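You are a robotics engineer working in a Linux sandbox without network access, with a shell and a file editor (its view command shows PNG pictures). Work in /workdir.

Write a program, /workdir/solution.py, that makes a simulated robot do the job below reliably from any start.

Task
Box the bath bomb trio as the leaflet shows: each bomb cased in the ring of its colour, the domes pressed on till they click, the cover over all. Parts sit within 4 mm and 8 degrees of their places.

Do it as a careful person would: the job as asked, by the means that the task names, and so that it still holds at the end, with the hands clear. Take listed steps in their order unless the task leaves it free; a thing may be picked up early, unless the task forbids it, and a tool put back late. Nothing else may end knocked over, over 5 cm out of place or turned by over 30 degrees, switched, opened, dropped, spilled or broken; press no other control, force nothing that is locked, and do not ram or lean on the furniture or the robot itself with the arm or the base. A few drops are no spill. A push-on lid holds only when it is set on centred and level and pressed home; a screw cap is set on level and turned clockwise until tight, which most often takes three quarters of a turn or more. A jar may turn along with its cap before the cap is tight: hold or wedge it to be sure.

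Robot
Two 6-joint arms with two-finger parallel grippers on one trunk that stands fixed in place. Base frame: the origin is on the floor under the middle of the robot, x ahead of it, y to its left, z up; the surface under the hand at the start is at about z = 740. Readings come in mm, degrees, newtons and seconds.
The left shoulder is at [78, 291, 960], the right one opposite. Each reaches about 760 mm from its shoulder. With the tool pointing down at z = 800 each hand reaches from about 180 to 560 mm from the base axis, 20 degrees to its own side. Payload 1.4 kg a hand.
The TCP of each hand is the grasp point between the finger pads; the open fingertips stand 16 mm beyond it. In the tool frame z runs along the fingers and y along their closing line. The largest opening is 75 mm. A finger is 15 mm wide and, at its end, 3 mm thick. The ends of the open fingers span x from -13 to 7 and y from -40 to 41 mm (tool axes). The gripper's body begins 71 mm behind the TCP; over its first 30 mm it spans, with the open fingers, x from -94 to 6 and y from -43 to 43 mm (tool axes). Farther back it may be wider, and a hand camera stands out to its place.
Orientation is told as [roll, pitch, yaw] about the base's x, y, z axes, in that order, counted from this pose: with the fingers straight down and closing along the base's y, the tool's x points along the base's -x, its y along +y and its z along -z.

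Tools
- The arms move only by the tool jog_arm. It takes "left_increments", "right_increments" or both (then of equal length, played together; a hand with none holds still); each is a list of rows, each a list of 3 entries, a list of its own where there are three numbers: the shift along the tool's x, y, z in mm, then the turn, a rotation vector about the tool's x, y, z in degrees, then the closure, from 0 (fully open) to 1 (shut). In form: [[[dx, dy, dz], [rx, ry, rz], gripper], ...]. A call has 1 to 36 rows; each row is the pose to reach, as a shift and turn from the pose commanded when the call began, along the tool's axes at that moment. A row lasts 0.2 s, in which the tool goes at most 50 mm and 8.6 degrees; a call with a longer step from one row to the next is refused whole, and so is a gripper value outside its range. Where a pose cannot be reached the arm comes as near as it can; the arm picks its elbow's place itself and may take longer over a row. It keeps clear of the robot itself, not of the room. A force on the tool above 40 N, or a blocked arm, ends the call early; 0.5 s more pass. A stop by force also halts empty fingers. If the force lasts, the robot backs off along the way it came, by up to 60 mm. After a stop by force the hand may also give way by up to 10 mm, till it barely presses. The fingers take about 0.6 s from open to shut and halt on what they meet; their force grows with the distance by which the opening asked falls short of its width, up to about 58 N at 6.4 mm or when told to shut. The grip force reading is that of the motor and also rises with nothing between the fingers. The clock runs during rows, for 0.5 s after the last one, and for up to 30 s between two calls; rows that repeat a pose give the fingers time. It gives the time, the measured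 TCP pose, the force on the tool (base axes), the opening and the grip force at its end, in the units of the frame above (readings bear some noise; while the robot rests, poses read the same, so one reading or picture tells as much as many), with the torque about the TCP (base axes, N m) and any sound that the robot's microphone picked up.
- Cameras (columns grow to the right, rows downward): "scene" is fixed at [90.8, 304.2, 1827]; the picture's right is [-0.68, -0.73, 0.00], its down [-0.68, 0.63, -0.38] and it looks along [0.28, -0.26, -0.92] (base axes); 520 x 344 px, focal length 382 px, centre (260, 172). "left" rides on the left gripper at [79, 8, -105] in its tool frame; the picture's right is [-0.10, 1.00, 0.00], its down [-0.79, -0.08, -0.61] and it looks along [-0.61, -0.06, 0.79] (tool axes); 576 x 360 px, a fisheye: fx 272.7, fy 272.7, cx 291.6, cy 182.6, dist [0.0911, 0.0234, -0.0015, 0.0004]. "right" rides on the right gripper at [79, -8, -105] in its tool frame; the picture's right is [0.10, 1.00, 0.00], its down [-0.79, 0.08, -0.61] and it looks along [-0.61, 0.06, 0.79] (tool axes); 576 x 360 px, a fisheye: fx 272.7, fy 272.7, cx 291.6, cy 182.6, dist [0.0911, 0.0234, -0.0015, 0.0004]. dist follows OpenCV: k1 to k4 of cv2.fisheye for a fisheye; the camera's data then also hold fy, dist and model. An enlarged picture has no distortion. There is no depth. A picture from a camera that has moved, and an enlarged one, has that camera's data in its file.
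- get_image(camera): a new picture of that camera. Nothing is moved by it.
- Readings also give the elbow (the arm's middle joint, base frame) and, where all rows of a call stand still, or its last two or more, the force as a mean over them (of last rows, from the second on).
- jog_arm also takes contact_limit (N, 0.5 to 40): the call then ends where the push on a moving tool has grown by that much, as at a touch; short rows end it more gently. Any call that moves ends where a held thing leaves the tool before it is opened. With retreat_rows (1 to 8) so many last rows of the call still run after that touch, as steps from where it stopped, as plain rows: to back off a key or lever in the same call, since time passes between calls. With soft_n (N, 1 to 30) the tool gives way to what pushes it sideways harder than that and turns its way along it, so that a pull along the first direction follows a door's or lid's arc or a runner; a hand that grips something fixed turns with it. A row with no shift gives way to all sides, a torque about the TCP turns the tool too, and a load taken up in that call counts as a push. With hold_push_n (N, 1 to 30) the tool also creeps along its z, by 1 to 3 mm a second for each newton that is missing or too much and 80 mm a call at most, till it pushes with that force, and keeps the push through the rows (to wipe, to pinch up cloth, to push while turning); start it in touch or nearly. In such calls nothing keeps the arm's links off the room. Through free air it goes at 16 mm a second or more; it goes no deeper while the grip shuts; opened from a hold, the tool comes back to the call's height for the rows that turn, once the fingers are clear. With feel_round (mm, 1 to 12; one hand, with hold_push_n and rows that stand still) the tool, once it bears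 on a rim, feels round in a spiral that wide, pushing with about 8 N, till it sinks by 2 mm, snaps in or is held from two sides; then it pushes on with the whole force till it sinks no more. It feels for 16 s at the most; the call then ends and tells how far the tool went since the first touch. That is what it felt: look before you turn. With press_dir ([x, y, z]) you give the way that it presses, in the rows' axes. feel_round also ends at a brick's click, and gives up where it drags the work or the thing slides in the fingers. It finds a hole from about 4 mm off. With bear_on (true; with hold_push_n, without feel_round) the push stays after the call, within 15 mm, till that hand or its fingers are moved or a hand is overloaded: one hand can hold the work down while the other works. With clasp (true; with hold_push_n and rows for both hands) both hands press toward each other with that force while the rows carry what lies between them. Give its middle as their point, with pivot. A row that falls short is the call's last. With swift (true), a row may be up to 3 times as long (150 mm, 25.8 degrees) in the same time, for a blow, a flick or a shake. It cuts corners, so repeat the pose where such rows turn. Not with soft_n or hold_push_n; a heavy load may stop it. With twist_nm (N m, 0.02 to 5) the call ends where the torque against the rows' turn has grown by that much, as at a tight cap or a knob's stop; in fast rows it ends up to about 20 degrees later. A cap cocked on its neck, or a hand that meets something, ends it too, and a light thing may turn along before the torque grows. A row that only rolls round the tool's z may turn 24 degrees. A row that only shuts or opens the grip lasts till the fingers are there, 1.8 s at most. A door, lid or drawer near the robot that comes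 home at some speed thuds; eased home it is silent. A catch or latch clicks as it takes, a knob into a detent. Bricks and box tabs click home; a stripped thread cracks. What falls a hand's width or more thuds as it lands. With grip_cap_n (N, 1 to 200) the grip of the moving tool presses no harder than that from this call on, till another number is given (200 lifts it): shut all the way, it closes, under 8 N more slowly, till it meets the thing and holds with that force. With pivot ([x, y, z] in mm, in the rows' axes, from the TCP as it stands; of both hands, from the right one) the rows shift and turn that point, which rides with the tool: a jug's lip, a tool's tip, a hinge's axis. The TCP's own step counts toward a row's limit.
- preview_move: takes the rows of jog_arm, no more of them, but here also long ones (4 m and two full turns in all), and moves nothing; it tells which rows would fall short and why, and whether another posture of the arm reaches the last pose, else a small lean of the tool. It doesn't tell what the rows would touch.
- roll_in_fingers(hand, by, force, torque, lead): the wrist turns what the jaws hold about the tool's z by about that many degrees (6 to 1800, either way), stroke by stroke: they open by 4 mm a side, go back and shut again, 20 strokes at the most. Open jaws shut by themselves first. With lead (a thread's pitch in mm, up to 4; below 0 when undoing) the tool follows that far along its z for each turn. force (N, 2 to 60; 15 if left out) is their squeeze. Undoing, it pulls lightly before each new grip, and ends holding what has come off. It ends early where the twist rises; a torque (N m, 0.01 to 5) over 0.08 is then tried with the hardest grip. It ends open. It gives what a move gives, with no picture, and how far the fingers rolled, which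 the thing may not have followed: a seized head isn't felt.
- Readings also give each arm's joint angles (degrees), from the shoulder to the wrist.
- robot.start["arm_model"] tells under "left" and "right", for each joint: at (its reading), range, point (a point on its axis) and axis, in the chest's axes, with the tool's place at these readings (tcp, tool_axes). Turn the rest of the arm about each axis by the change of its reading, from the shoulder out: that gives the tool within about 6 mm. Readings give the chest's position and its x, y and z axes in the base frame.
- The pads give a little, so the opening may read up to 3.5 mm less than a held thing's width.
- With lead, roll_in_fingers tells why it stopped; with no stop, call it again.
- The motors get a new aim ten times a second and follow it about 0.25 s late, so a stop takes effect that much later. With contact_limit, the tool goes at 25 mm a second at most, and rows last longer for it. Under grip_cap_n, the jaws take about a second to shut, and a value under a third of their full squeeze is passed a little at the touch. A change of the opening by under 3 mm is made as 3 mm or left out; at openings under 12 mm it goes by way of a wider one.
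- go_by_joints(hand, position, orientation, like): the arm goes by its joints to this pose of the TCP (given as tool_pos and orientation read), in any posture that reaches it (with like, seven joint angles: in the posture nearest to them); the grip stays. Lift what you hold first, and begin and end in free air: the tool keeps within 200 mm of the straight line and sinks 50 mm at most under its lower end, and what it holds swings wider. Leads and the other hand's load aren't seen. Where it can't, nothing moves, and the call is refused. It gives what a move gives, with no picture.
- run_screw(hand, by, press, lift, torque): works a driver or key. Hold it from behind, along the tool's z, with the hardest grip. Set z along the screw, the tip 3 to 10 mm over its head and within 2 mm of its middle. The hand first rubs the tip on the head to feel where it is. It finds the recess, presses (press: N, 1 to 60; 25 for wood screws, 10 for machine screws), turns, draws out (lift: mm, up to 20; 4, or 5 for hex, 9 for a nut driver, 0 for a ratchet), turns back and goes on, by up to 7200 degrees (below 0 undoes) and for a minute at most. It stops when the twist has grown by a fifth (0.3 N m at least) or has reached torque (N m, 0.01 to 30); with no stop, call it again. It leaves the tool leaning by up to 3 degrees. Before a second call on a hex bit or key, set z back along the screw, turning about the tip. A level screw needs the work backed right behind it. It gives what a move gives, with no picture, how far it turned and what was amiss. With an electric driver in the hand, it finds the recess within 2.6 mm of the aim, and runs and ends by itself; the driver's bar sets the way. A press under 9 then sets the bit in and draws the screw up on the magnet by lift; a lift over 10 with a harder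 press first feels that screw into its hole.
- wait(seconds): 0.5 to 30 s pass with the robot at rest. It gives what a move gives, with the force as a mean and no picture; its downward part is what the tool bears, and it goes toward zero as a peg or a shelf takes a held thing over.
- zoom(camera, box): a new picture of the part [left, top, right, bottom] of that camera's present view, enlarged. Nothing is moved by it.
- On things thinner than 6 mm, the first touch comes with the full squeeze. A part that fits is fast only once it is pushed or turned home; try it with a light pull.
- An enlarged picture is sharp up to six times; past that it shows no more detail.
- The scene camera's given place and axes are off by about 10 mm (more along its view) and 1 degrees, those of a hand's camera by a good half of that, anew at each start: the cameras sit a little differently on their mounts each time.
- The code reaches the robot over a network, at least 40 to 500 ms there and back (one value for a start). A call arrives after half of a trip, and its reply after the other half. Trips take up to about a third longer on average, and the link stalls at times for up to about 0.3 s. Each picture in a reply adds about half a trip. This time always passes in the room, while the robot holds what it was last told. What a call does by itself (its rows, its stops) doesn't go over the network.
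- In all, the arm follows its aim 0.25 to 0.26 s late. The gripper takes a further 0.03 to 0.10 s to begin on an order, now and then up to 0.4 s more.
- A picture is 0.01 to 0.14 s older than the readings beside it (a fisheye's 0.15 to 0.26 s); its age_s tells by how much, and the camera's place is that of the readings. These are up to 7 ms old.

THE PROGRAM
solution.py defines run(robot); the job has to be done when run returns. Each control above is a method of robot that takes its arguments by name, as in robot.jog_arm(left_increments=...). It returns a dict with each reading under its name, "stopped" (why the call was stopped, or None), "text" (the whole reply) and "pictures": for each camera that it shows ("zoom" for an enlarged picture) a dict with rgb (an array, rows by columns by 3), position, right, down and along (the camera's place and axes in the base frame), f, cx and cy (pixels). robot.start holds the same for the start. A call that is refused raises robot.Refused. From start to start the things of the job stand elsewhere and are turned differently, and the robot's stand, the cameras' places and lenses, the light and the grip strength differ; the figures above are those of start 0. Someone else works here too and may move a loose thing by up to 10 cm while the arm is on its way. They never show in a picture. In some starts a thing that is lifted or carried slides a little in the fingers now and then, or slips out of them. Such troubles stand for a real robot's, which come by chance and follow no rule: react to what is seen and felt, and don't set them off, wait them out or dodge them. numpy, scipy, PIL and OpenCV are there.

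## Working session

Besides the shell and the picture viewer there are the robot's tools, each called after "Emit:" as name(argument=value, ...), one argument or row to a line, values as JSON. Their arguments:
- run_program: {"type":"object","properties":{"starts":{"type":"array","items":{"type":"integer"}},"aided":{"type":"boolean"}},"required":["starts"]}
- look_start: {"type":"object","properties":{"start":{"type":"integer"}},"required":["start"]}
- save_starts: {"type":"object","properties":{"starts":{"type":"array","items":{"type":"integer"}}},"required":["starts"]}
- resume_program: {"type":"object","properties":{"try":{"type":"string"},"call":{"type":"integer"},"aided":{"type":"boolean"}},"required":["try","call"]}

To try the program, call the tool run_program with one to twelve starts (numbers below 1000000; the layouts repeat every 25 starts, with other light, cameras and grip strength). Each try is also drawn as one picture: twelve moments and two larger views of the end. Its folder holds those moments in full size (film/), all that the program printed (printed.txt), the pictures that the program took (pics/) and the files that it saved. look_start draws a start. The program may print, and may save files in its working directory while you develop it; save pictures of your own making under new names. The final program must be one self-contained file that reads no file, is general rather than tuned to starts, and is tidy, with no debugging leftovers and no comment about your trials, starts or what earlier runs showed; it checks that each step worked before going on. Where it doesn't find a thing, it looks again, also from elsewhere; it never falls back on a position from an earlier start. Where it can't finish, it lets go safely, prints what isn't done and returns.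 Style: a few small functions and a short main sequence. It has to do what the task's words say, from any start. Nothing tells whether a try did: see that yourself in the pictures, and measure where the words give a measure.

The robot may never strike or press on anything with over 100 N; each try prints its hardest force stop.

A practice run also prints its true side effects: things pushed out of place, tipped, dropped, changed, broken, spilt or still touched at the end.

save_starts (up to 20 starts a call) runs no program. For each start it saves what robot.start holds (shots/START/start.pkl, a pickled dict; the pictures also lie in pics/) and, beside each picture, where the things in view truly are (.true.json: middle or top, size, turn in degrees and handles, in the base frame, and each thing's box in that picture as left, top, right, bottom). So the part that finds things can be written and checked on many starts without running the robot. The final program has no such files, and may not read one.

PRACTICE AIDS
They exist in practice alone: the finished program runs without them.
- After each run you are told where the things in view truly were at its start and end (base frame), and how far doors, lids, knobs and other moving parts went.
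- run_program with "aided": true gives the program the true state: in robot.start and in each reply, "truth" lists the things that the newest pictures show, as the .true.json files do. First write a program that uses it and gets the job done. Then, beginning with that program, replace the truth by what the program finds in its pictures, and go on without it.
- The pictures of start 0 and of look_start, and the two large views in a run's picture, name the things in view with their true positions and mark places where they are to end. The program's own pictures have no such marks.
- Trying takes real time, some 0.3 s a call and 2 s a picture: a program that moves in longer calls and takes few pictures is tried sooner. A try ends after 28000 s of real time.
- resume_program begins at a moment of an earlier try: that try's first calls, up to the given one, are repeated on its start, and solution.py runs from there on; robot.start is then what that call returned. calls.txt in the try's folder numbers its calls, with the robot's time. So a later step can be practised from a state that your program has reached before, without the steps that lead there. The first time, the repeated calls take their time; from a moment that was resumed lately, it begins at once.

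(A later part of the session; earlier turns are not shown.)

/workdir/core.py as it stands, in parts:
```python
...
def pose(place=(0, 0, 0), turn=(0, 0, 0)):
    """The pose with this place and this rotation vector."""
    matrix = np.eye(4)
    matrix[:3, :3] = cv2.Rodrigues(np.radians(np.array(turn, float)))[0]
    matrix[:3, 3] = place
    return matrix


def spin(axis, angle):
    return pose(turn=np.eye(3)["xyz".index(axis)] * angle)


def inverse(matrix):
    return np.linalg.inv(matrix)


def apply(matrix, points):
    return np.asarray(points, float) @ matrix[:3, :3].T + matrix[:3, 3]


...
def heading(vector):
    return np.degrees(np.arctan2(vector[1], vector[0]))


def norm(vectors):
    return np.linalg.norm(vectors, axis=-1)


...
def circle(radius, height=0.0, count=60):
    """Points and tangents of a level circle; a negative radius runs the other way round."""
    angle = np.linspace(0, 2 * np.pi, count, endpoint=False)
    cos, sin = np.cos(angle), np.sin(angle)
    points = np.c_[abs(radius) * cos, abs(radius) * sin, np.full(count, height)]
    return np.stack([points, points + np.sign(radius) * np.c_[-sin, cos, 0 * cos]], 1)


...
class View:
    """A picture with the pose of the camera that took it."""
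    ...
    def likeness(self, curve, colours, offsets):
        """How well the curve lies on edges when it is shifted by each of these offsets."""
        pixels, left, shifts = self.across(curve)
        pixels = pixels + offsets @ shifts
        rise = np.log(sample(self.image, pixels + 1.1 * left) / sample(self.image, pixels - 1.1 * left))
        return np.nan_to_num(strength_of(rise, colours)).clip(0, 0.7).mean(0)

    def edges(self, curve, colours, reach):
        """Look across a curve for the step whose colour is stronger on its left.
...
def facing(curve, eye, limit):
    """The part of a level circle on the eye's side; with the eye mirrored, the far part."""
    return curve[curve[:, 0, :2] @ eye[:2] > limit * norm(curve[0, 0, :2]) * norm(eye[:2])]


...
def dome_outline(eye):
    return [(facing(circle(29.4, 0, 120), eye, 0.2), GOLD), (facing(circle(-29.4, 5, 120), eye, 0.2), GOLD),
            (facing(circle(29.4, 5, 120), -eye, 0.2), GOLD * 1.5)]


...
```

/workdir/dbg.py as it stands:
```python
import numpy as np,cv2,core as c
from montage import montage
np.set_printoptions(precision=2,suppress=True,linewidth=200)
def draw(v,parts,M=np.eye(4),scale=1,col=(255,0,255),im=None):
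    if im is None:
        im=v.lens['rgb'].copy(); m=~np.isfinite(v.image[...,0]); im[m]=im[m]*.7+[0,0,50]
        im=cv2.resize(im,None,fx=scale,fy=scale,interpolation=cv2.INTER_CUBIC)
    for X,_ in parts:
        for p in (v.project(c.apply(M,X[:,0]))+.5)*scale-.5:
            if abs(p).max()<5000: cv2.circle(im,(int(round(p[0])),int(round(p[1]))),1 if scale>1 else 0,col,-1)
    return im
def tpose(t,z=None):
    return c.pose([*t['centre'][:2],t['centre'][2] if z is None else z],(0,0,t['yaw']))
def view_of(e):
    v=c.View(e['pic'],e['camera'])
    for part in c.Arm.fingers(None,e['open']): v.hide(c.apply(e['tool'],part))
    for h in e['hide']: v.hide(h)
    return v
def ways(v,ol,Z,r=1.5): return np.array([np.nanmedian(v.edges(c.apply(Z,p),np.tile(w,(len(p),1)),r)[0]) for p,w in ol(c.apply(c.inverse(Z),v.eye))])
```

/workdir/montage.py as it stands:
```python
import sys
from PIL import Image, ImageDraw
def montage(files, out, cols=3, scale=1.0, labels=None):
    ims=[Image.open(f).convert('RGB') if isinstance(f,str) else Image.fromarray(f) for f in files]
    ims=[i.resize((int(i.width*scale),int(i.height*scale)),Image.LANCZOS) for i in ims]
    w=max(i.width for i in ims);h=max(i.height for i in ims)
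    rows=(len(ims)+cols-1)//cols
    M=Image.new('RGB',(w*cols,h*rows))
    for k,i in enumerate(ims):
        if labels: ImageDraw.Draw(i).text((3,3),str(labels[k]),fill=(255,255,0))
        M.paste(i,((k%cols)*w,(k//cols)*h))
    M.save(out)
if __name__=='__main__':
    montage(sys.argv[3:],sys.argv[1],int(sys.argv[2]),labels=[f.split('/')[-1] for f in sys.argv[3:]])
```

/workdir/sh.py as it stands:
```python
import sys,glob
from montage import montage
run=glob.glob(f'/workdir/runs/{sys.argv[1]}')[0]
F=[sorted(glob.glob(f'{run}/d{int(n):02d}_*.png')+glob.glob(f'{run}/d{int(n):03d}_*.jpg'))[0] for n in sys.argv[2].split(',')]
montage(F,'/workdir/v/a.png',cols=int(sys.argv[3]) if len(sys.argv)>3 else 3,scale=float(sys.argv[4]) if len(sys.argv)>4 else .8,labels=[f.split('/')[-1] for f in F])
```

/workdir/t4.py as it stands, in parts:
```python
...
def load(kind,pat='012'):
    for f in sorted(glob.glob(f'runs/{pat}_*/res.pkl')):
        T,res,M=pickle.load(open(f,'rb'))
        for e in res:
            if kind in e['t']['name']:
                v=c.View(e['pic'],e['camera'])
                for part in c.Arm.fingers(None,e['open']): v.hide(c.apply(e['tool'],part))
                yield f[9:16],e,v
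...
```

View /workdir/v/a.png

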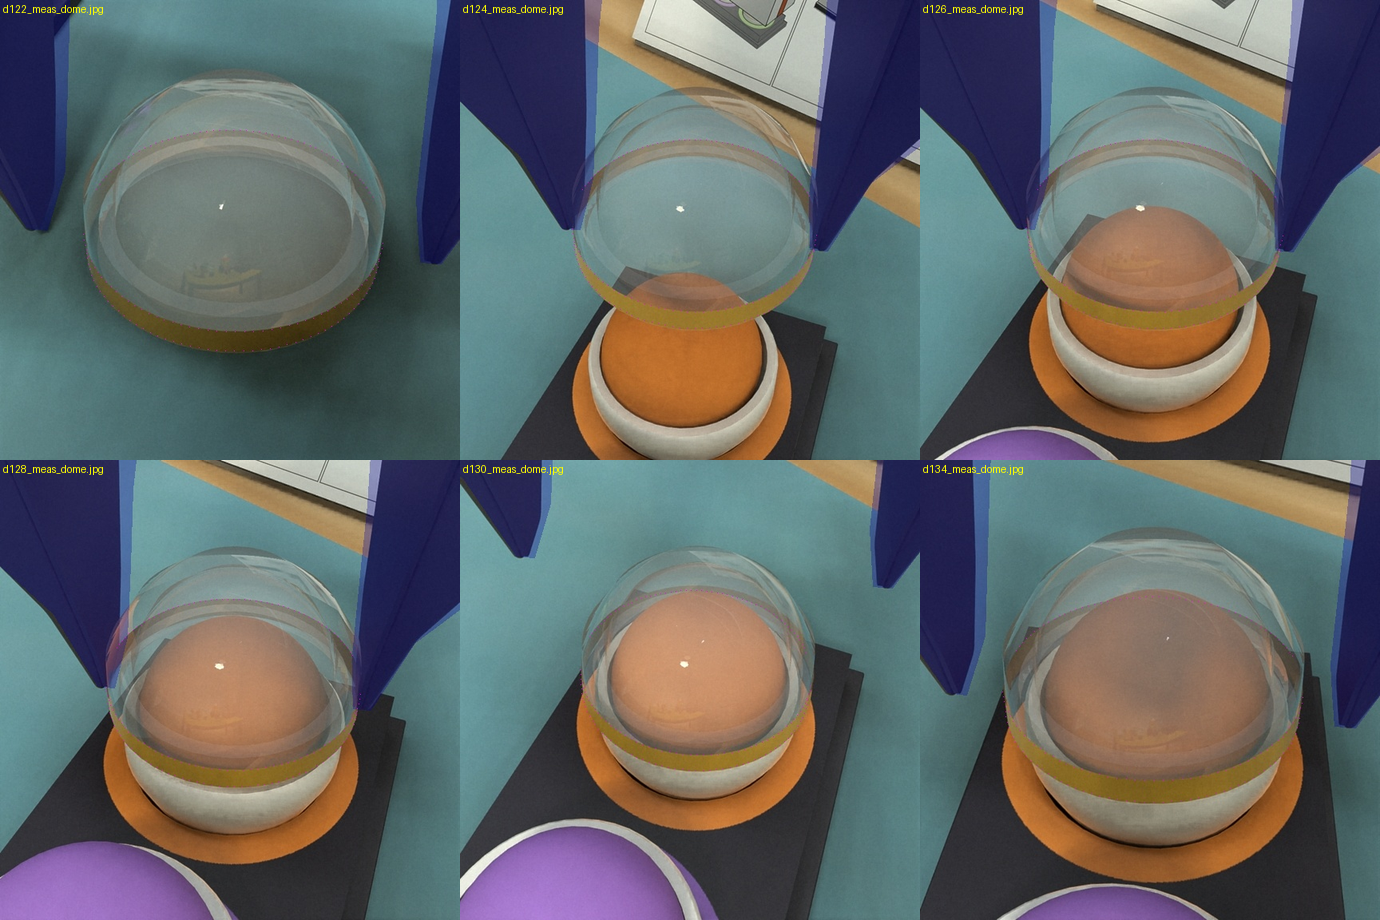

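```bash
cd /workdir; cat > t13.py <<'E'
import pickle,sys
V=pickle.load(open(f'runs/{sys.argv[1]}/views.pkl','rb'))
for v in V:
    if v['n'] in map(int,sys.argv[2].split(',')):
        print(v['n'],v['name'])
        for t in v['truth']:
            if len(sys.argv)>3: print('   ',t)
            elif 'board' not in t['name'] and 'leaf' not in t['name']: print('   ',t['name'],t['centre'],t['tilt'],t['yaw'],t.get('size'))
E
python3 t13.py 021_start0 128 x; python3 t13.py 021_start0 130,155,172,199,203; cut -c1-150 runs/021_start21/log.txt | grep -v "^  File\|^    [a-z~^]" | sed -n '/BOX dome orange/,$p'; grep "SEAT\|TROUBLE\|BOX\|PLAN" runs/021_start21/log.txt | head -30
```

```text
128 dome
    {'name': 'gift tray', 'centre': [363.0, -28.0, 755.0], 'size': [218.0, 82.0, 18.0], 'yaw': -154.0, 'tilt': 0, 'foot_top_z': [746.0, 764.0]}
    {'name': 'case cup', 'centre': [424.0, 1.0, 766.0], 'size': [53.0, 53.0, 28.0], 'yaw': 150.0, 'tilt': 0, 'foot_top_z': [752.0, 780.0]}
    {'name': 'small bath bomb', 'centre': [425.0, 2.0, 778.0], 'size': [45.0, 45.0, 45.0], 'yaw': 91.0, 'tilt': 2, 'foot_top_z': [755.0, 802.0]}
    {'name': 'case cup', 'centre': [301.0, -57.0, 766.0], 'size': [53.0, 53.0, 28.0], 'yaw': 131.0, 'tilt': 0, 'foot_top_z': [752.0, 780.0]}
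    {'name': 'small bath bomb', 'centre': [364.0, -28.0, 778.0], 'size': [45.0, 45.0, 45.0], 'yaw': 50.0, 'tilt': 1, 'foot_top_z': [756.0, 801.0]}
    {'name': 'case cup', 'centre': [363.0, -28.0, 766.0], 'size': [53.0, 53.0, 28.0], 'yaw': 39.0, 'tilt': 0, 'foot_top_z': [752.0, 780.0]}
    {'name': 'small bath bomb', 'centre': [301.0, -58.0, 778.0], 'size': [45.0, 45.0, 45.0], 'yaw': -98.0, 'tilt': 15, 'foot_top_z': [749.0, 808.0]}
    {'name': 'ribboned cover', 'centre': [552.0, -366.0, 788.0], 'size': [216.0, 80.0, 84.0], 'yaw': -170.0, 'tilt': 0, 'foot_top_z': [746.0, 830.0]}
    {'name': 'case dome', 'centre': [427.0, 4.0, 798.0], 'size': [59.0, 58.0, 32.0], 'yaw': 117.0, 'tilt': 0, 'foot_top_z': [782.0, 815.0]}
    {'name': 'case dome', 'centre': [307.0, -260.0, 762.0], 'size': [59.0, 58.0, 32.0], 'yaw': 80.0, 'tilt': 0, 'foot_top_z': [746.0, 778.0]}
    {'name': 'case dome', 'centre': [352.0, -363.0, 762.0], 'size': [59.0, 58.0, 32.0], 'yaw': 115.0, 'tilt': 0, 'foot_top_z': [746.0, 778.0]}
    {'name': 'bath bomb board', 'centre': [399.0, -10.0, 747.0], 'size': [860.0, 320.0, 14.0], 'yaw': -90.0, 'tilt': 0, 'foot_top_z': [740.0, 754.0]}
    {'name': 'bath bomb leaflet', 'centre': [697.0, 21.0, 873.0], 'size': [420.0, 193.0, 265.0], 'yaw': -85.0, 'tilt': 0, 'foot_top_z': [740.0, 1005.0]}
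130 dome
    gift tray [363.0, -28.0, 755.0] 0 -154.0 [218.0, 82.0, 18.0]
    case cup [424.0, 1.0, 766.0] 0 150.0 [53.0, 53.0, 28.0]
    small bath bomb [425.0, 1.0, 778.0] 1 91.0 [45.0, 45.0, 45.0]
    case cup [301.0, -57.0, 766.0] 0 131.0 [53.0, 53.0, 28.0]
    small bath bomb [364.0, -28.0, 778.0] 1 50.0 [45.0, 45.0, 45.0]
    case cup [363.0, -28.0, 766.0] 0 39.0 [53.0, 53.0, 28.0]
    small bath bomb [301.0, -58.0, 778.0] 15 -98.0 [45.0, 45.0, 45.0]
    ribboned cover [552.0, -366.0, 788.0] 0 -170.0 [216.0, 80.0, 84.0]
    case dome [427.0, 4.0, 794.0] 6 117.0 [59.0, 58.0, 32.0]
    case dome [307.0, -260.0, 762.0] 0 80.0 [59.0, 58.0, 32.0]
    case dome [352.0, -363.0, 762.0] 0 115.0 [59.0, 58.0, 32.0]
155 dome
    gift tray [363.0, -28.0, 755.0] 0 -154.0 [218.0, 82.0, 18.0]
    case cup [426.0, 2.0, 766.0] 0 150.0 [53.0, 53.0, 28.0]
    small bath bomb [426.0, 3.0, 778.0] 2 90.0 [45.0, 45.0, 45.0]
    case cup [301.0, -57.0, 766.0] 0 131.0 [53.0, 53.0, 28.0]
    small bath bomb [364.0, -28.0, 778.0] 1 50.0 [45.0, 45.0, 45.0]
    case cup [363.0, -28.0, 766.0] 0 39.0 [53.0, 53.0, 28.0]
    small bath bomb [301.0, -57.0, 778.0] 15 -98.0 [45.0, 45.0, 45.0]
    ribboned cover [552.0, -366.0, 788.0] 0 -170.0 [216.0, 80.0, 84.0]
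    case dome [426.0, 2.0, 791.0] 0 102.0 [59.0, 58.0, 32.0]
    case dome [307.0, -260.0, 762.0] 0 80.0 [59.0, 58.0, 32.0]
    case dome [352.0, -363.0, 762.0] 0 115.0 [59.0, 58.0, 32.0]
172 dome
    gift tray [363.0, -27.0, 755.0] 0 -154.0 [218.0, 82.0, 18.0]
    case cup [426.0, 3.0, 766.0] 0 150.0 [53.0, 53.0, 28.0]
    small bath bomb [427.0, 3.0, 778.0] 4 90.0 [45.0, 45.0, 45.0]
    case cup [302.0, -56.0, 766.0] 0 131.0 [53.0, 53.0, 28.0]
    small bath bomb [364.0, -28.0, 778.0] 1 50.0 [45.0, 45.0, 45.0]
    case cup [363.0, -28.0, 766.0] 0 39.0 [53.0, 53.0, 28.0]
    small bath bomb [301.0, -57.0, 778.0] 15 -98.0 [45.0, 45.0, 45.0]
    ribboned cover [552.0, -366.0, 788.0] 0 -170.0 [216.0, 80.0, 84.0]
    case dome [426.0, 3.0, 790.0] 0 72.0 [59.0, 58.0, 32.0]
    case dome [307.0, -260.0, 762.0] 0 80.0 [59.0, 58.0, 32.0]
    case dome [352.0, -363.0, 762.0] 0 115.0 [59.0, 58.0, 32.0]
199 dome
    gift tray [364.0, -27.0, 755.0] 0 -154.0 [218.0, 82.0, 18.0]
    case cup [426.0, 3.0, 766.0] 0 150.0 [53.0, 53.0, 28.0]
    small bath bomb [427.0, 3.0, 778.0] 4 90.0 [45.0, 45.0, 45.0]
    case cup [302.0, -56.0, 766.0] 0 131.0 [53.0, 53.0, 28.0]
    small bath bomb [365.0, -27.0, 778.0] 3 60.0 [45.0, 45.0, 45.0]
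    case cup [364.0, -27.0, 766.0] 0 39.0 [53.0, 53.0, 28.0]
    small bath bomb [303.0, -56.0, 778.0] 17 -97.0 [45.0, 45.0, 45.0]
    ribboned cover [552.0, -366.0, 788.0] 0 -170.0 [216.0, 80.0, 84.0]
    case dome [426.0, 3.0, 790.0] 0 72.0 [59.0, 58.0, 32.0]
    case dome [364.0, -27.0, 790.0] 0 113.0 [59.0, 58.0, 32.0]
    case dome [305.0, -54.0, 801.0] 1 174.0 [59.0, 58.0, 32.0]
203 dome
    gift tray [364.0, -27.0, 755.0] 0 -154.0 [218.0, 82.0, 18.0]
    case cup [426.0, 3.0, 766.0] 0 150.0 [53.0, 53.0, 28.0]
    small bath bomb [427.0, 3.0, 778.0] 4 90.0 [45.0, 45.0, 45.0]
    case cup [302.0, -57.0, 766.0] 0 131.0 [53.0, 53.0, 28.0]
    small bath bomb [365.0, -27.0, 778.0] 3 60.0 [45.0, 45.0, 45.0]
    case cup [364.0, -27.0, 766.0] 0 39.0 [53.0, 53.0, 28.0]
    small bath bomb [302.0, -56.0, 778.0] 19 -97.0 [45.0, 45.0, 45.0]
    ribboned cover [552.0, -366.0, 788.0] 0 -170.0 [216.0, 80.0, 84.0]
    case dome [426.0, 3.0, 790.0] 0 72.0 [59.0, 58.0, 32.0]
    case dome [364.0, -27.0, 790.0] 0 113.0 [59.0, 58.0, 32.0]
    case dome [302.0, -57.0, 791.0] 0 174.0 [59.0, 58.0, 32.0]
 511 BOX dome orange call 345 cpu 32
 511 
 511  PLAN l r456 lean15 swing0 c0.0 w57 -> l r370 lean15 swing15 c0.1 w57 
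 519    135 meas_dome 0.61 (285.0 -96.7 748.1|0.1 0.7) d(-0.3 -0.1 0.4)  T(283, -94, 762) t0
 522    136 meas_dome 0.66 (285.6 -95.6 748.3|0.1 0.1) d(-0.6 1.0 0.3)  T(283, -94, 762) t0
 535    137 meas_dome 0.70 (284.8 -95.8 748.1|0.2 -0.0) d(-0.2 -0.7 -0.3)  T(283, -94, 762) t0
 539    138 meas_dome 0.72 (284.9 -96.9 776.2|-0.5 0.3) d(0.8 -0.4 -0.7) op54.8 T(283, -94, 791) t0
 547    139 meas_dome 0.80 (313.0 29.6 826.1|0.5 -0.1) d(0.0 0.0 0.0) op54.8 T(307, 34, 840) t1 rel(-67.0 -3.0)
 547    140 read_tray 0.88 (381.4 30.9 764.1|0.0 0.1|-1.0) d(-0.3 1.8 0.1)  T(374, 37, 755) t0 y0
 551    141 meas_dome 0.58 (312.7 32.3 800.9|0.5 0.0) d(-0.9 0.2 0.9) op57.3 T(306, 37, 815) t0 rel(-68.0 0.0)
 551    142 read_tray 1.00 (381.5 29.9 763.8|-0.0 0.3|-1.0) d(-0.2 0.8 -0.2)  T(374, 37, 755) t0 y0
 559    143 meas_dome 0.56 (314.6 29.0 786.8|-0.2 0.5) d(-0.0 0.0 -0.0) op57.3 T(309, 35, 801) t1 rel(-65.0 -2.0)
 559    144 read_tray 0.98 (381.4 28.7 764.1|-0.3 0.2|-1.2) d(-0.3 -0.4 0.1)  T(374, 37, 755) t0 y0
 570    145 meas_dome 0.55 (314.6 28.2 786.9|-0.0 0.7) d(0.1 -0.0 -0.1) op57.3 T(308, 34, 801) t1 rel(-66.0 -3.0)
 570    146 read_tray 0.98 (381.8 29.3 763.9|-0.3 0.2|-1.0) d(0.2 0.2 -0.1)  T(374, 37, 755) t0 y0
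 573    147 meas_dome 0.59 (315.4 28.9 787.1|-0.3 0.4) d(-0.1 0.0 0.1) op57.3 T(309, 35, 801) t1 rel(-65.0 -2.0)
 573    148 read_tray 1.00 (381.2 28.6 763.7|-0.1 0.2|-1.1) d(-0.5 -0.5 -0.3)  T(374, 37, 755) t0 y0
 577   over [ 1.6 -2.4  5.4  0. ]
 579   sunk [-0.3  0.1 -0.8 -0. ]
 581   release at (-68.4 0.1 13.2|-0.0 -0.2)
 586    149 meas_dome 0.52 (312.3 30.5 777.1|1.8 0.0) d(-0.8 -0.5 -0.2)  T(306, 37, 791) t0 rel(-68.0 0.0)
 586    150 read_tray 0.99 (381.3 28.6 763.9|0.1 0.1|-1.1) d(-0.4 -0.4 -0.1)  T(374, 37, 755) t0 y0
 586  SEAT dome (-1.0 0.5 -0.3|1.7 -0.0) True
 589    151 meas_dome 0.48 (312.9 31.1 776.4|4.2 0.6) d(0.1 0.3 -0.7)  T(306, 37, 791) t0 rel(-68.0 0.0)
 599   press from [315.4  28.7 817.6]
 602    HEARD snap
 602   pressed 24 [323.7  22.1 810. ] F[-5.5, 4.5, 24.7]
 605    152 meas_dome 0.54 (313.2 30.4 777.2|0.3 0.1) d(0.5 -0.5 0.8)  T(306, 36, 790) t0 rel(-69.0 -1.0)
 605    153 read_tray 0.99 (382.4 28.6 764.7|0.1 0.0|-1.0) d(0.7 -0.4 0.7)  T(375, 37, 755) t0 y0
 605  SEAT dome (-1.3 0.5 -0.9|0.2 0.1) True
 605 BOX dome purple call 407 cpu 36
 605 
 605  PLAN r r236 lean15 swing0 c0.0 w57 -> r r460 lean15 swing-15 c0.1 w57 
 621    154 meas_dome 0.70 (292.2 -254.0 751.9|-0.5 0.5) d(0.1 -5.6 6.1)  T(288, -245, 762) t0
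 624    155 meas_dome 0.76 (292.6 -255.2 751.4|-0.4 0.5) d(0.1 -1.3 -0.5)  T(288, -245, 762) t0
 632    156 meas_dome 0.79 (293.1 -255.0 751.1|-0.5 0.3) d(0.6 0.0 -0.4)  T(288, -245, 762) t0
 643    157 meas_dome 0.81 (292.5 -255.3 751.3|-0.4 0.3) d(-0.7 -0.1 0.2)  T(288, -245, 762) t0
 655    158 meas_dome 0.76 (292.2 -256.0 751.1|-0.4 0.5) d(-0.4 -0.7 -0.2)  T(288, -245, 762) t0
 671    159 meas_dome 0.99 (285.3 -258.0 792.0|1.8 0.8) d(-2.9 0.3 4.0) op52.7 T(284, -247, 799) t1
 680    160 meas_dome 0.92 (373.4 27.6 831.6|1.4 -0.1) d(0.1 0.0 -0.1) op52.7 T(371, 38, 843) t1 rel(-4.0 1.0)
 680    161 read_tray 0.99 (380.7 29.4 763.8|0.1 -0.0|-1.0) d(-1.0 0.3 -0.2)  T(375, 37, 755) t0 y0
 683    162 meas_dome 0.89 (372.0 25.5 806.5|2.2 0.4) d(-1.0 -0.1 1.2) op54.4 T(371, 37, 816) t1 rel(-4.0 0.0)
 683    163 read_tray 1.00 (381.0 29.0 763.7|0.1 -0.1|-0.9) d(-0.7 -0.1 -0.3)  T(375, 37, 755) t0 y0
 697    164 meas_dome 0.78 (375.7 28.7 787.9|2.3 0.1) d(-0.2 -0.1 0.6) op53.8 T(374, 40, 796) t1 rel(-1.0 3.0)
 697    165 read_tray 1.00 (381.9 29.2 764.5|-0.1 -0.3|-1.0) d(0.2 0.2 0.5)  T(375, 37, 755) t0 y0
 708    166 meas_dome 0.79 (376.2 28.2 788.1|3.1 1.0) d(-0.6 -0.1 0.3) op53.5 T(375, 41, 796) t1 rel(1.0 4.0)
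 708    167 read_tray 0.98 (381.8 29.2 764.6|-0.0 -0.2|-1.0) d(0.1 0.1 0.6)  T(374, 37, 755) t0 y0
 720    168 meas_dome 0.78 (375.8 28.4 787.9|3.0 1.0) d(-0.0 0.0 0.0) op53.5 T(375, 41, 796) t1 rel(1.0 4.0)
 720    169 read_tray 0.98 (381.7 29.0 764.2|0.0 -0.1|-1.1) d(0.0 0.0 0.2)  T(374, 37, 755) t0 y0
 732   over [-5.8 -1.1  4.6  0.4]
 734   sunk [-6.9 -1.2  4.2  0.4]
 736   release at (-13.5 -8.4 11.3|2.7 1.4)
 741    170 meas_dome 0.70 (378.8 29.0 777.1|0.1 0.0) d(13.3 1.3 2.5)  T(373, 38, 791) t0 rel(-1.0 1.0)
 741    171 read_tray 1.00 (380.9 29.4 763.5|0.2 -0.0|-1.0) d(-0.8 0.3 -0.5)  T(374, 37, 755) t0 y0
 741  SEAT dome (-2.2 -0.4 0.3|-0.1 0.1) True
 759    172 meas_dome 0.64 (379.8 29.6 777.6|-0.4 -0.3) d(0.7 0.7 0.1)  T(373, 38, 791) t0 rel(-1.0 1.0)
 769   press from [382.4  28.3 818. ]
 772   pressed 24 [402.2  13.9 776.7] F[-0.6, -0.4, 6.2]
 772   press from [402.2  13.9 776.7]
 772    REFUSED jog_arm 32 is not a number from 1 to 30
 772 CRASH Traceback (most recent call last):
         ~~~~~^^^^^^^^^^^^
                ~~~~~~~~~~~~~~~^^^^^^^^^^^^
                                         ~~~~~~~~~~~~~~~^^^^^^^
              ~~~~~~~~~~~~~~~~~~^^^^^^^^^^^^^^^^^^^^^^^^^^^^^^^^^^^^^^^^^^^^^^^^
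           ~~~~~~~~~~~~~~^^^^^
           ~~~~~~~~~~~~^^
Refused: 32 is not a number from 1 to 30

 125 BOX cup orange call 87 cpu 18
 125  PLAN l r538 lean15 swing0 c0.0 w52 -> l r370 lean15 swing0 c0.0 w52 
 187  SEAT cup (-0.9 0.7 0.2|-0.0 -0.0) True
 187 BOX cup purple call 126 cpu 20
 187  PLAN l r429 lean15 swing0 c0.0 w52 -> l r420 lean15 swing15 c0.1 w52 
 250  SEAT cup (-1.6 0.8 0.2|-0.1 0.2) True
 250 BOX cup green call 168 cpu 23
 250  PLAN l r565 lean15 swing0 c0.0 w52 -> l r475 lean15 swing0 c0.0 w52 
 316  SEAT cup (-1.6 0.1 0.2|-0.2 0.0) True
 316 BOX orange bomb orange call 210 cpu 25
 316  PLAN l r512 lean15 swing0 c0.0 w44 -> l r370 lean15 swing30 c0.2 w44 
 389  SEAT orange bomb (-0.9 0.4 0.7|0.0 -0.3) True
 389 BOX purple bomb purple call 260 cpu 28
 389  PLAN l r343 lean15 swing0 c0.0 w44 -> l r420 lean15 swing15 c0.1 w44 
 457  SEAT purple bomb (-1.3 0.8 1.1|0.3 -0.2) True
 457 BOX green bomb green call 305 cpu 30
 457  PLAN l r396 lean15 swing0 c0.0 w44 -> l r475 lean15 swing0 c0.0 w44 
 511  SEAT green bomb (-1.4 0.3 1.2|-0.4 0.2) True
 511 BOX dome orange call 345 cpu 32
 511  PLAN l r456 lean15 swing0 c0.0 w57 -> l r370 lean15 swing15 c0.1 w57 
 586  SEAT dome (-1.0 0.5 -0.3|1.7 -0.0) True
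 605  SEAT dome (-1.3 0.5 -0.9|0.2 0.1) True
 605 BOX dome purple call 407 cpu 36
 605  PLAN r r236 lean15 swing0 c0.0 w57 -> r r460 lean15 swing-15 c0.1 w57 
 741  SEAT dome (-2.2 -0.4 0.3|-0.1 0.1) True
```

```bash
cd /workdir; cat > off.py <<'E'
"""dev: offline access to the saved views"""
import pickle,glob,cv2,numpy as np,core as c
from dbg import draw,tpose,ways
def load(run):
    return {v['n']:v for v in pickle.load(open(glob.glob(f'/workdir/runs/{run}/views.pkl')[0],'rb'))}
def view(v):
    pic={**v['pic'],'rgb':cv2.imdecode(v['pic']['rgb'],1)}
    w=c.View(pic,v['camera']); m=np.unpackbits(v['nan'])[:w.image[...,0].size].reshape(w.image.shape[:2])>0
    w.image[m]=np.nan
    return w
ORIGIN={'cup':14,'dome':-13.7,'cover':-42,'bomb':0}
def truth_rel(v,t_est):
    """true origin of the thing in the true tray's frame"""
    key={'bomb':'small'}.get(v['name'].split()[-1],v['name'].split()[-1])
    Y=[y for y in v['truth'] if 'tray' in y['name']][0]
    T=[t for t in v['truth'] if key in t['name']]
    L=[c.apply(c.inverse(tpose(Y,764)),t['centre'])+(0,0,ORIGIN[v['name'].split()[-1]]) for t in T]
    k=np.argmin([c.norm(l-t_est) for l in L]); return L[k],T[k]
E
cat > t14.py <<'E'
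from off import *
import sys
for run in sys.argv[1:]:
    V=load(run); R={}
    for n,v in V.items():
        if v['who']=='measure' and n+1 in V and V[n+1]['name']=='tray':
            tray=V[n+1]['P']; est=(c.inverse(tray)@v['P'])[:3,3]
            tr,T=truth_rel(v,est)
            if T['tilt']>2 and 'bomb' not in v['name']: continue
            d=tray[:3,:3]@(est-tr); fw=c.heading(v['P'][:3,3]-v['camera'][:3,3])
            d=c.spin('z',-fw)[:3,:3]@d
            R.setdefault((v['name'].split()[-1],bool(v['held']),round(est[0]/68)),[]).append(d)
    for k,d in R.items(): print(run,k,len(d),np.median(d,0).round(1),np.std(d,0).round(1))
E
python3 t14.py 021_start0 021_start21; python3 sh.py 021_start0 129,150,156,169,171,202 3 0.7
```

```text
021_start0 ('cup', True, -1) 4 [-0.7 -0.1  0.2] [0.3 0.2 0.1]
021_start0 ('cup', False, -1) 1 [-0.4  0.2  0.1] [0. 0. 0.]
021_start0 ('cup', True, 0) 4 [-0.9 -0.3  0.8] [0.3 0.3 0.3]
021_start0 ('cup', False, 0) 1 [ 0.  -0.2  0. ] [0. 0. 0.]
021_start0 ('cup', True, 1) 3 [-0.2 -0.6  0.3] [0.4 0.3 0.2]
021_start0 ('cup', False, 1) 1 [ 0.5 -0.5 -0. ] [0. 0. 0.]
021_start0 ('bomb', True, -1) 3 [ 0.   0.2 -0.4] [0.4 0.2 0.4]
021_start0 ('bomb', False, -1) 1 [-0.6  0.4  0.6] [0. 0. 0.]
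021_start0 ('bomb', True, 0) 5 [-0.3 -0.1 -0.1] [0.4 0.3 0.2]
021_start0 ('bomb', False, 0) 1 [-0.7 -0.5  1. ] [0. 0. 0.]
021_start0 ('bomb', True, 1) 3 [ 0.  -0.2 -0.2] [0.2 0.3 0.1]
021_start0 ('bomb', False, 1) 1 [-0.6 -0.1  1.3] [0. 0. 0.]
021_start0 ('dome', True, -1) 12 [-1.8  0.3  0.3] [0.5 0.3 0.5]
021_start0 ('dome', False, -1) 3 [-1.5  0.6 -1.4] [0.4 0.3 0.9]
021_start0 ('dome', True, 0) 3 [-1.6  0.5  0.6] [0.7 0.1 0.3]
021_start0 ('dome', False, 0) 2 [-0.9 -0.  -0. ] [0.3 0.3 0.1]
021_start0 ('dome', True, 1) 4 [-1.3 -0.4 -0.5] [0.8 0.3 0.7]
021_start0 ('dome', False, 1) 1 [-1.1 -0.4  0.4] [0. 0. 0.]
021_start21 ('cup', True, -1) 4 [-0.8 -0.3 -0. ] [0.6 0.3 0.3]
021_start21 ('cup', False, -1) 1 [-0.5  0.5  0.2] [0. 0. 0.]
021_start21 ('cup', True, 0) 4 [-0.2 -0.3  0.1] [0.5 0.3 0.2]
021_start21 ('cup', False, 0) 1 [-0.4 -0.4  0.2] [0. 0. 0.]
021_start21 ('cup', True, 1) 3 [ 1.2 -0.6 -0.3] [0.4 0.1 0.2]
021_start21 ('cup', False, 1) 1 [ 0.2 -1.   0.2] [0. 0. 0.]
021_start21 ('bomb', True, -1) 5 [-0.2  0.  -0.4] [0.3 0.2 0.1]
021_start21 ('bomb', False, -1) 1 [-0.1  0.4  0.7] [0. 0. 0.]
021_start21 ('bomb', True, 0) 4 [ 0.2 -0.4  0. ] [0.2 0.2 0.5]
021_start21 ('bomb', False, 0) 1 [-0.2 -0.3  1.1] [0. 0. 0.]
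021_start21 ('bomb', True, 1) 4 [ 0.1 -0.9 -0.3] [0.5 0.2 0.3]
021_start21 ('bomb', False, 1) 1 [ 0.2 -0.8  1.2] [0. 0. 0.]
021_start21 ('dome', True, -1) 5 [-1.3 -0.1 -0.2] [0.2 0.3 0.2]
021_start21 ('dome', False, -1) 2 [-1.1  0.4 -0.1] [0.  0.6 0.2]
021_start21 ('dome', True, 0) 5 [-6.3  0.1  5.1] [1.5 0.2 1. ]
021_start21 ('dome', False, 0) 1 [-1.8 -0.4  0.3] [0. 0. 0.]
```

View /workdir/v/a.png

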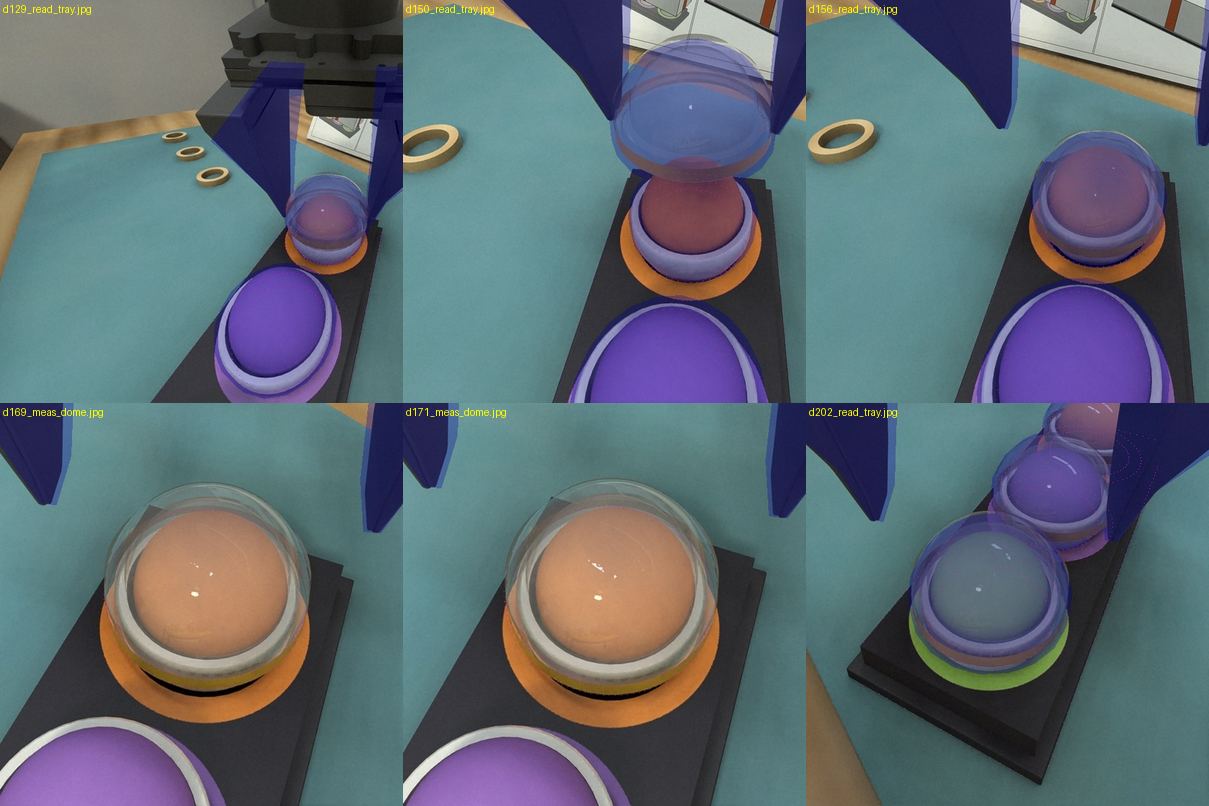

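```bash
cd /workdir; cat > t15.py <<'E'
from off import *
from montage import montage
import sys
def sphere(R,h):
    def ol(eye):
        e=eye-(0,0,h); share=R/c.norm(e)
        toward=c.spin('z',c.heading(e))@c.spin('y',np.degrees(np.arccos(e[2]/c.norm(e))))
        C=c.apply(toward,c.circle(R*np.sqrt(1-share**2),R*share,90))+(0,0,h)
        return [(C[C[:,0,2]>5],c.ANY)]
    return ol
F=[]
for run,n in (('021_start0',128),('021_start0',171),('021_start0',186),('021_start21',147),('021_start21',149),('021_start0',122)):
    V=load(run); v=V[n]; w=view(v); P=v['P'].copy()
    fw=c.heading(P[:3,3]-w.eye); P=c.pose(P[:3,3]+c.spin('z',fw)[:3,0]*1.3)
    im=cv2.resize(w.lens['rgb'],None,fx=1.2,fy=1.2,interpolation=cv2.INTER_CUBIC)
    im=np.clip((im.astype(float)-40)*1.5,0,255).astype(np.uint8)
    e=c.apply(c.inverse(P),w.eye)
    draw(w,[(p[::3],k) for p,k in sphere(29.2,0.5)(e)],P,1.2,(255,0,0),im); draw(w,[(p[::3],k) for p,k in c.dome_outline(e)],P,1.2,(0,0,255),im)
    cv2.imwrite(f'v/x{len(F)}.png',im[::-1,::-1,::-1]); F.append(f'v/x{len(F)}.png')
montage(F,'v/a.png',cols=3,scale=.85)
E
python3 t15.py
```

```text
(no output)
```

View /workdir/v/a.png

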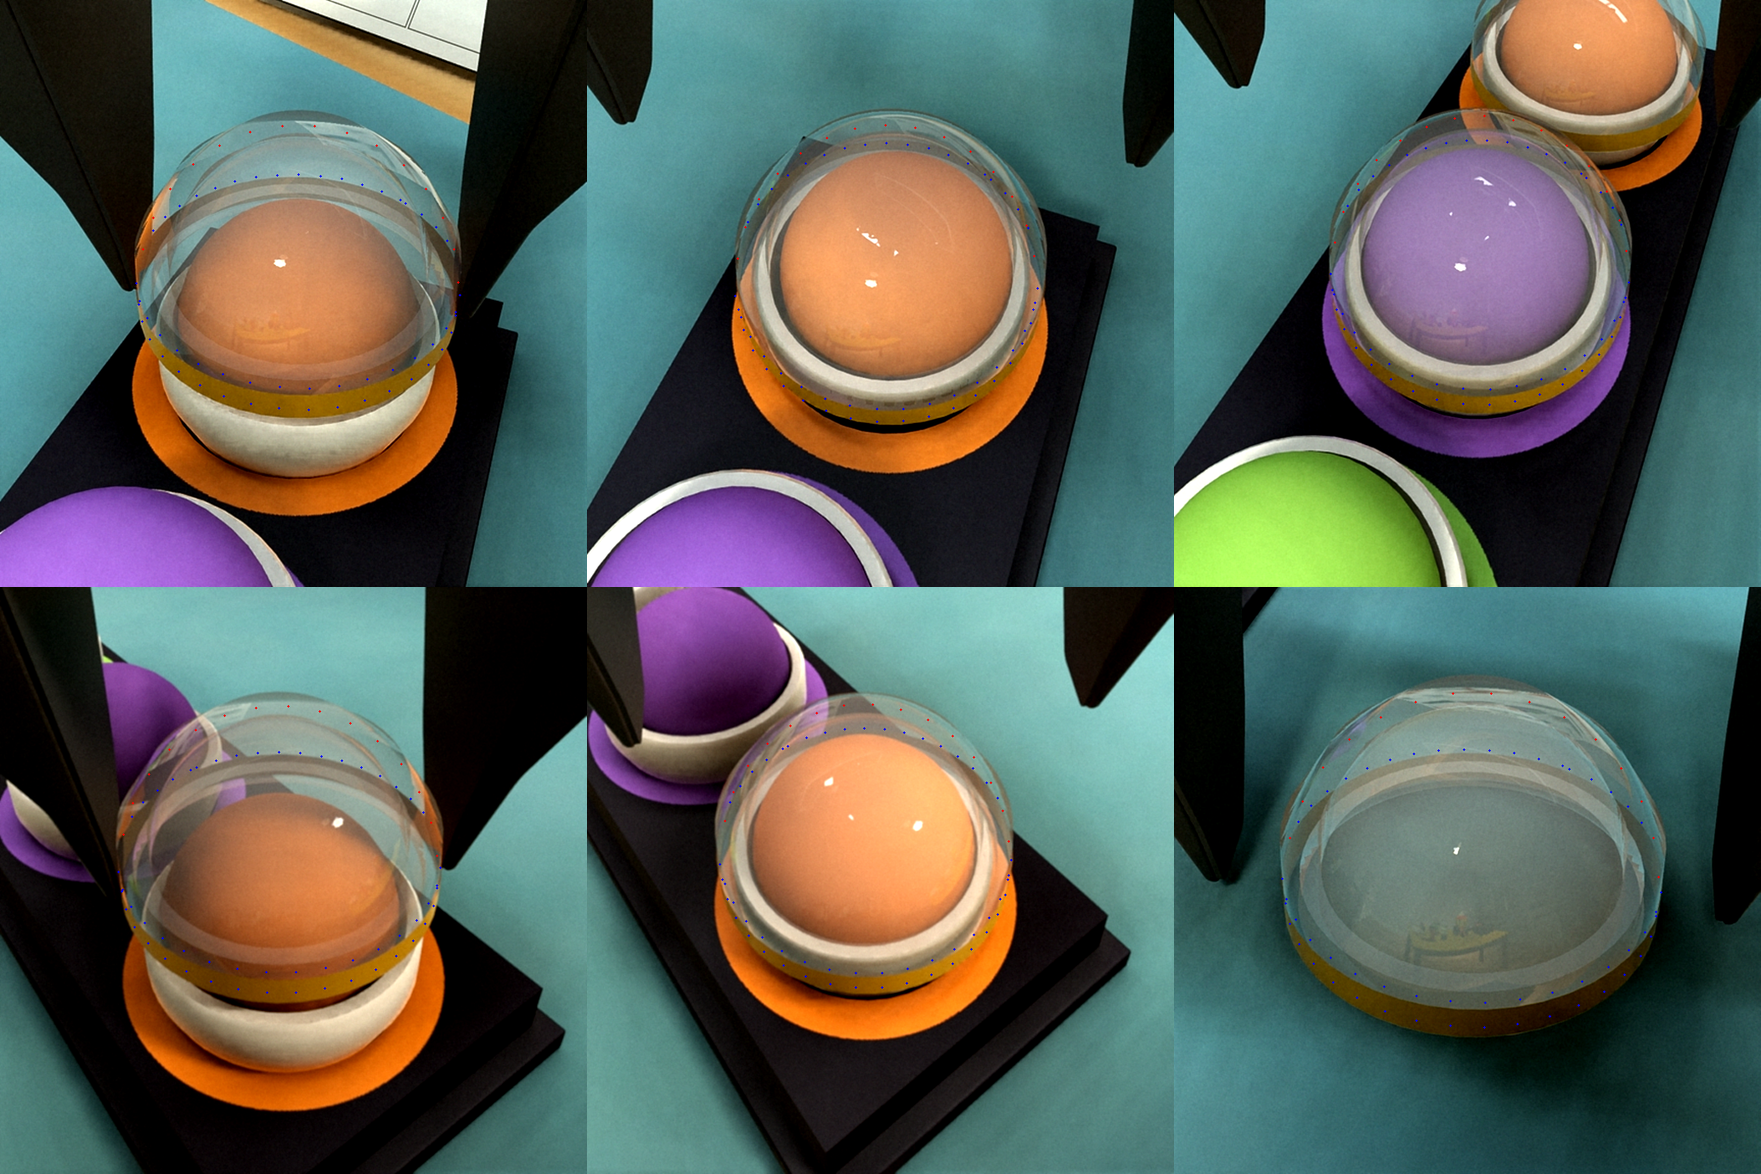

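```bash
cd /workdir; cat > t16.py <<'E'
from off import *
from scipy.optimize import least_squares
import sys
D=[]
for run in sys.argv[1:]:
    V=load(run)
    for n,v in V.items():
        if v['who']=='measure' and v['name']=='dome' and n+1 in V and V[n+1]['name']=='tray':
            tray=V[n+1]['P']; est=(c.inverse(tray)@v['P'])[:3,3]
            tr,T=truth_rel(v,est)
            if T['tilt']>1 or (v['held'] and tr[2]>45): continue
            P=tray@c.pose(tr-(0,0,2.3))
            D.append((run,n,view(v),P,v['held']))
print(len(D))
def sph(R,h,eye,lo=7):
    e=eye-(0,0,h); share=R/c.norm(e)
    toward=c.spin('z',c.heading(e))@c.spin('y',np.degrees(np.arccos(e[2]/c.norm(e))))
    C=c.apply(toward,c.circle(R*np.sqrt(1-share**2),R*share,90))+(0,0,h)
    return C[C[:,0,2]>lo]
feats={'bottom':(lambda p,e:c.facing(c.circle(p[0],p[1],120),e,.1),c.GOLD,[29.5,1]),
 'top':(lambda p,e:c.facing(c.circle(-p[0],p[1],120),e,.1),c.GOLD,[29.5,6]),
 'far':(lambda p,e:c.facing(c.circle(p[0],p[1],120),-e,.2),c.GOLD*1.5,[29.5,6]),
 'sil':(lambda p,e:sph(p[0],p[1],e),c.ANY,[28.5,4])}
for name,(f,col,p) in feats.items():
    p=np.array(p,float)
    for it,reach in enumerate((2.5,1.5,1.5,1,1)):
        A=[];b=[];W=[];I=[]
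        for k,(run,n,w,P,held) in enumerate(D):
            e=c.apply(c.inverse(P),w.eye); C=f(p,e)
            way,s,pull=w.edges(c.apply(P,C),np.tile(col,(len(C),1)),reach)
            X=C[:,0]
            if name=='sil': d0=(X-(0,0,p[1]))/p[0]
            else: d0=np.c_[X[:,:2],0*X[:,0]]/p[0]
            A.append(np.c_[(pull*(d0@P[:3,:3].T)).sum(1),pull@P[:3,2]]); b.append(way); W.append(np.nan_to_num(s).clip(0,1)); I.append(np.full(len(C),k))
        A,b,W,I=map(np.concatenate,(A,b,W,I))
        r=least_squares(lambda x:np.sqrt(W)*(A@x-b),[0,0],loss='cauchy',f_scale=.4); p+=r.x
    print(name,p,'strength',np.percentile(W,[10,25,50,75]),'mad',np.median(abs(b)))
    print('   per view',np.array([np.median(b[(I==k)&(W>.3)]) for k in range(len(D))]).round(1))
print([(n,int(bool(h))) for _,n,_,_,h in D])
E
python3 t16.py 021_start0 021_start21 2>&1 | grep -v Warn
```

```text
30
bottom [29.9   0.74] strength [0.1  0.54 1.   1.  ] mad 0.3141695542652716
   per view [ 0.1 -0.4 -0.1  0.1 -0.2 -0.  -0.1 -0.1  0.  -0.7 -0.5 -0.3  0.6  0.5 -0.1  0.1  0.1 -0.   0.4  0.  -0.4 -0.1 -0.2 -0.2 -0.4  0.1  0.9 -0.1  0.  -0.1]
top [29.5   5.53] strength [0.   0.89 1.   1.  ] mad 0.2721539167266061
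   per view [-0.   0.3  0.1 -0.2  0.2  0.   0.2  0.2  0.1  0.7  0.3  0.2 -0.6 -0.4  0.1 -0.2 -0.  -0.1 -0.3 -0.1  0.6 -0.  -0.2 -0.1  0.2 -0.1 -0.8 -0.1 -0.1  0. ]
far [29.72  6.02] strength [0.   0.2  0.38 0.54] mad 0.3354879414007084
   per view [ 0.1 -0.   0.3 -0.3 -0.1 -0.2 -0.4 -0.4 -0.2  0.2  0.2 -0.1 -1.  -0.3  0.3  0.3  0.3  0.5 -0.2  0.3  0.2 -0.2 -0.2 -0.1  0.2 -0.2 -0.9  0.5  0.2  0.4]
sil [29.57  4.59] strength [0.   0.23 0.64 1.  ] mad 0.5104691165288053
   per view [-0.   0.2 -0.  -0.2 -0.1  0.1 -0.  -0.2  0.3  0.3  0.1 -0.2  0.  -0.3 -0.  -0.2  0.4  0.1 -0.1 -0.1  0.2 -0.1 -0.2 -0.4  0.1  0.1 -0.   0.1  0.1 -0.2]
[(126, 1), (128, 1), (139, 1), (141, 1), (151, 1), (153, 1), (155, 0), (165, 1), (167, 1), (169, 0), (172, 0), (180, 1), (182, 1), (184, 0), (187, 0), (195, 1), (197, 1), (199, 1), (201, 0), (141, 1), (143, 1), (145, 1), (147, 1), (149, 0), (152, 0), (162, 1), (164, 1), (166, 1), (168, 1), (170, 0)]
```

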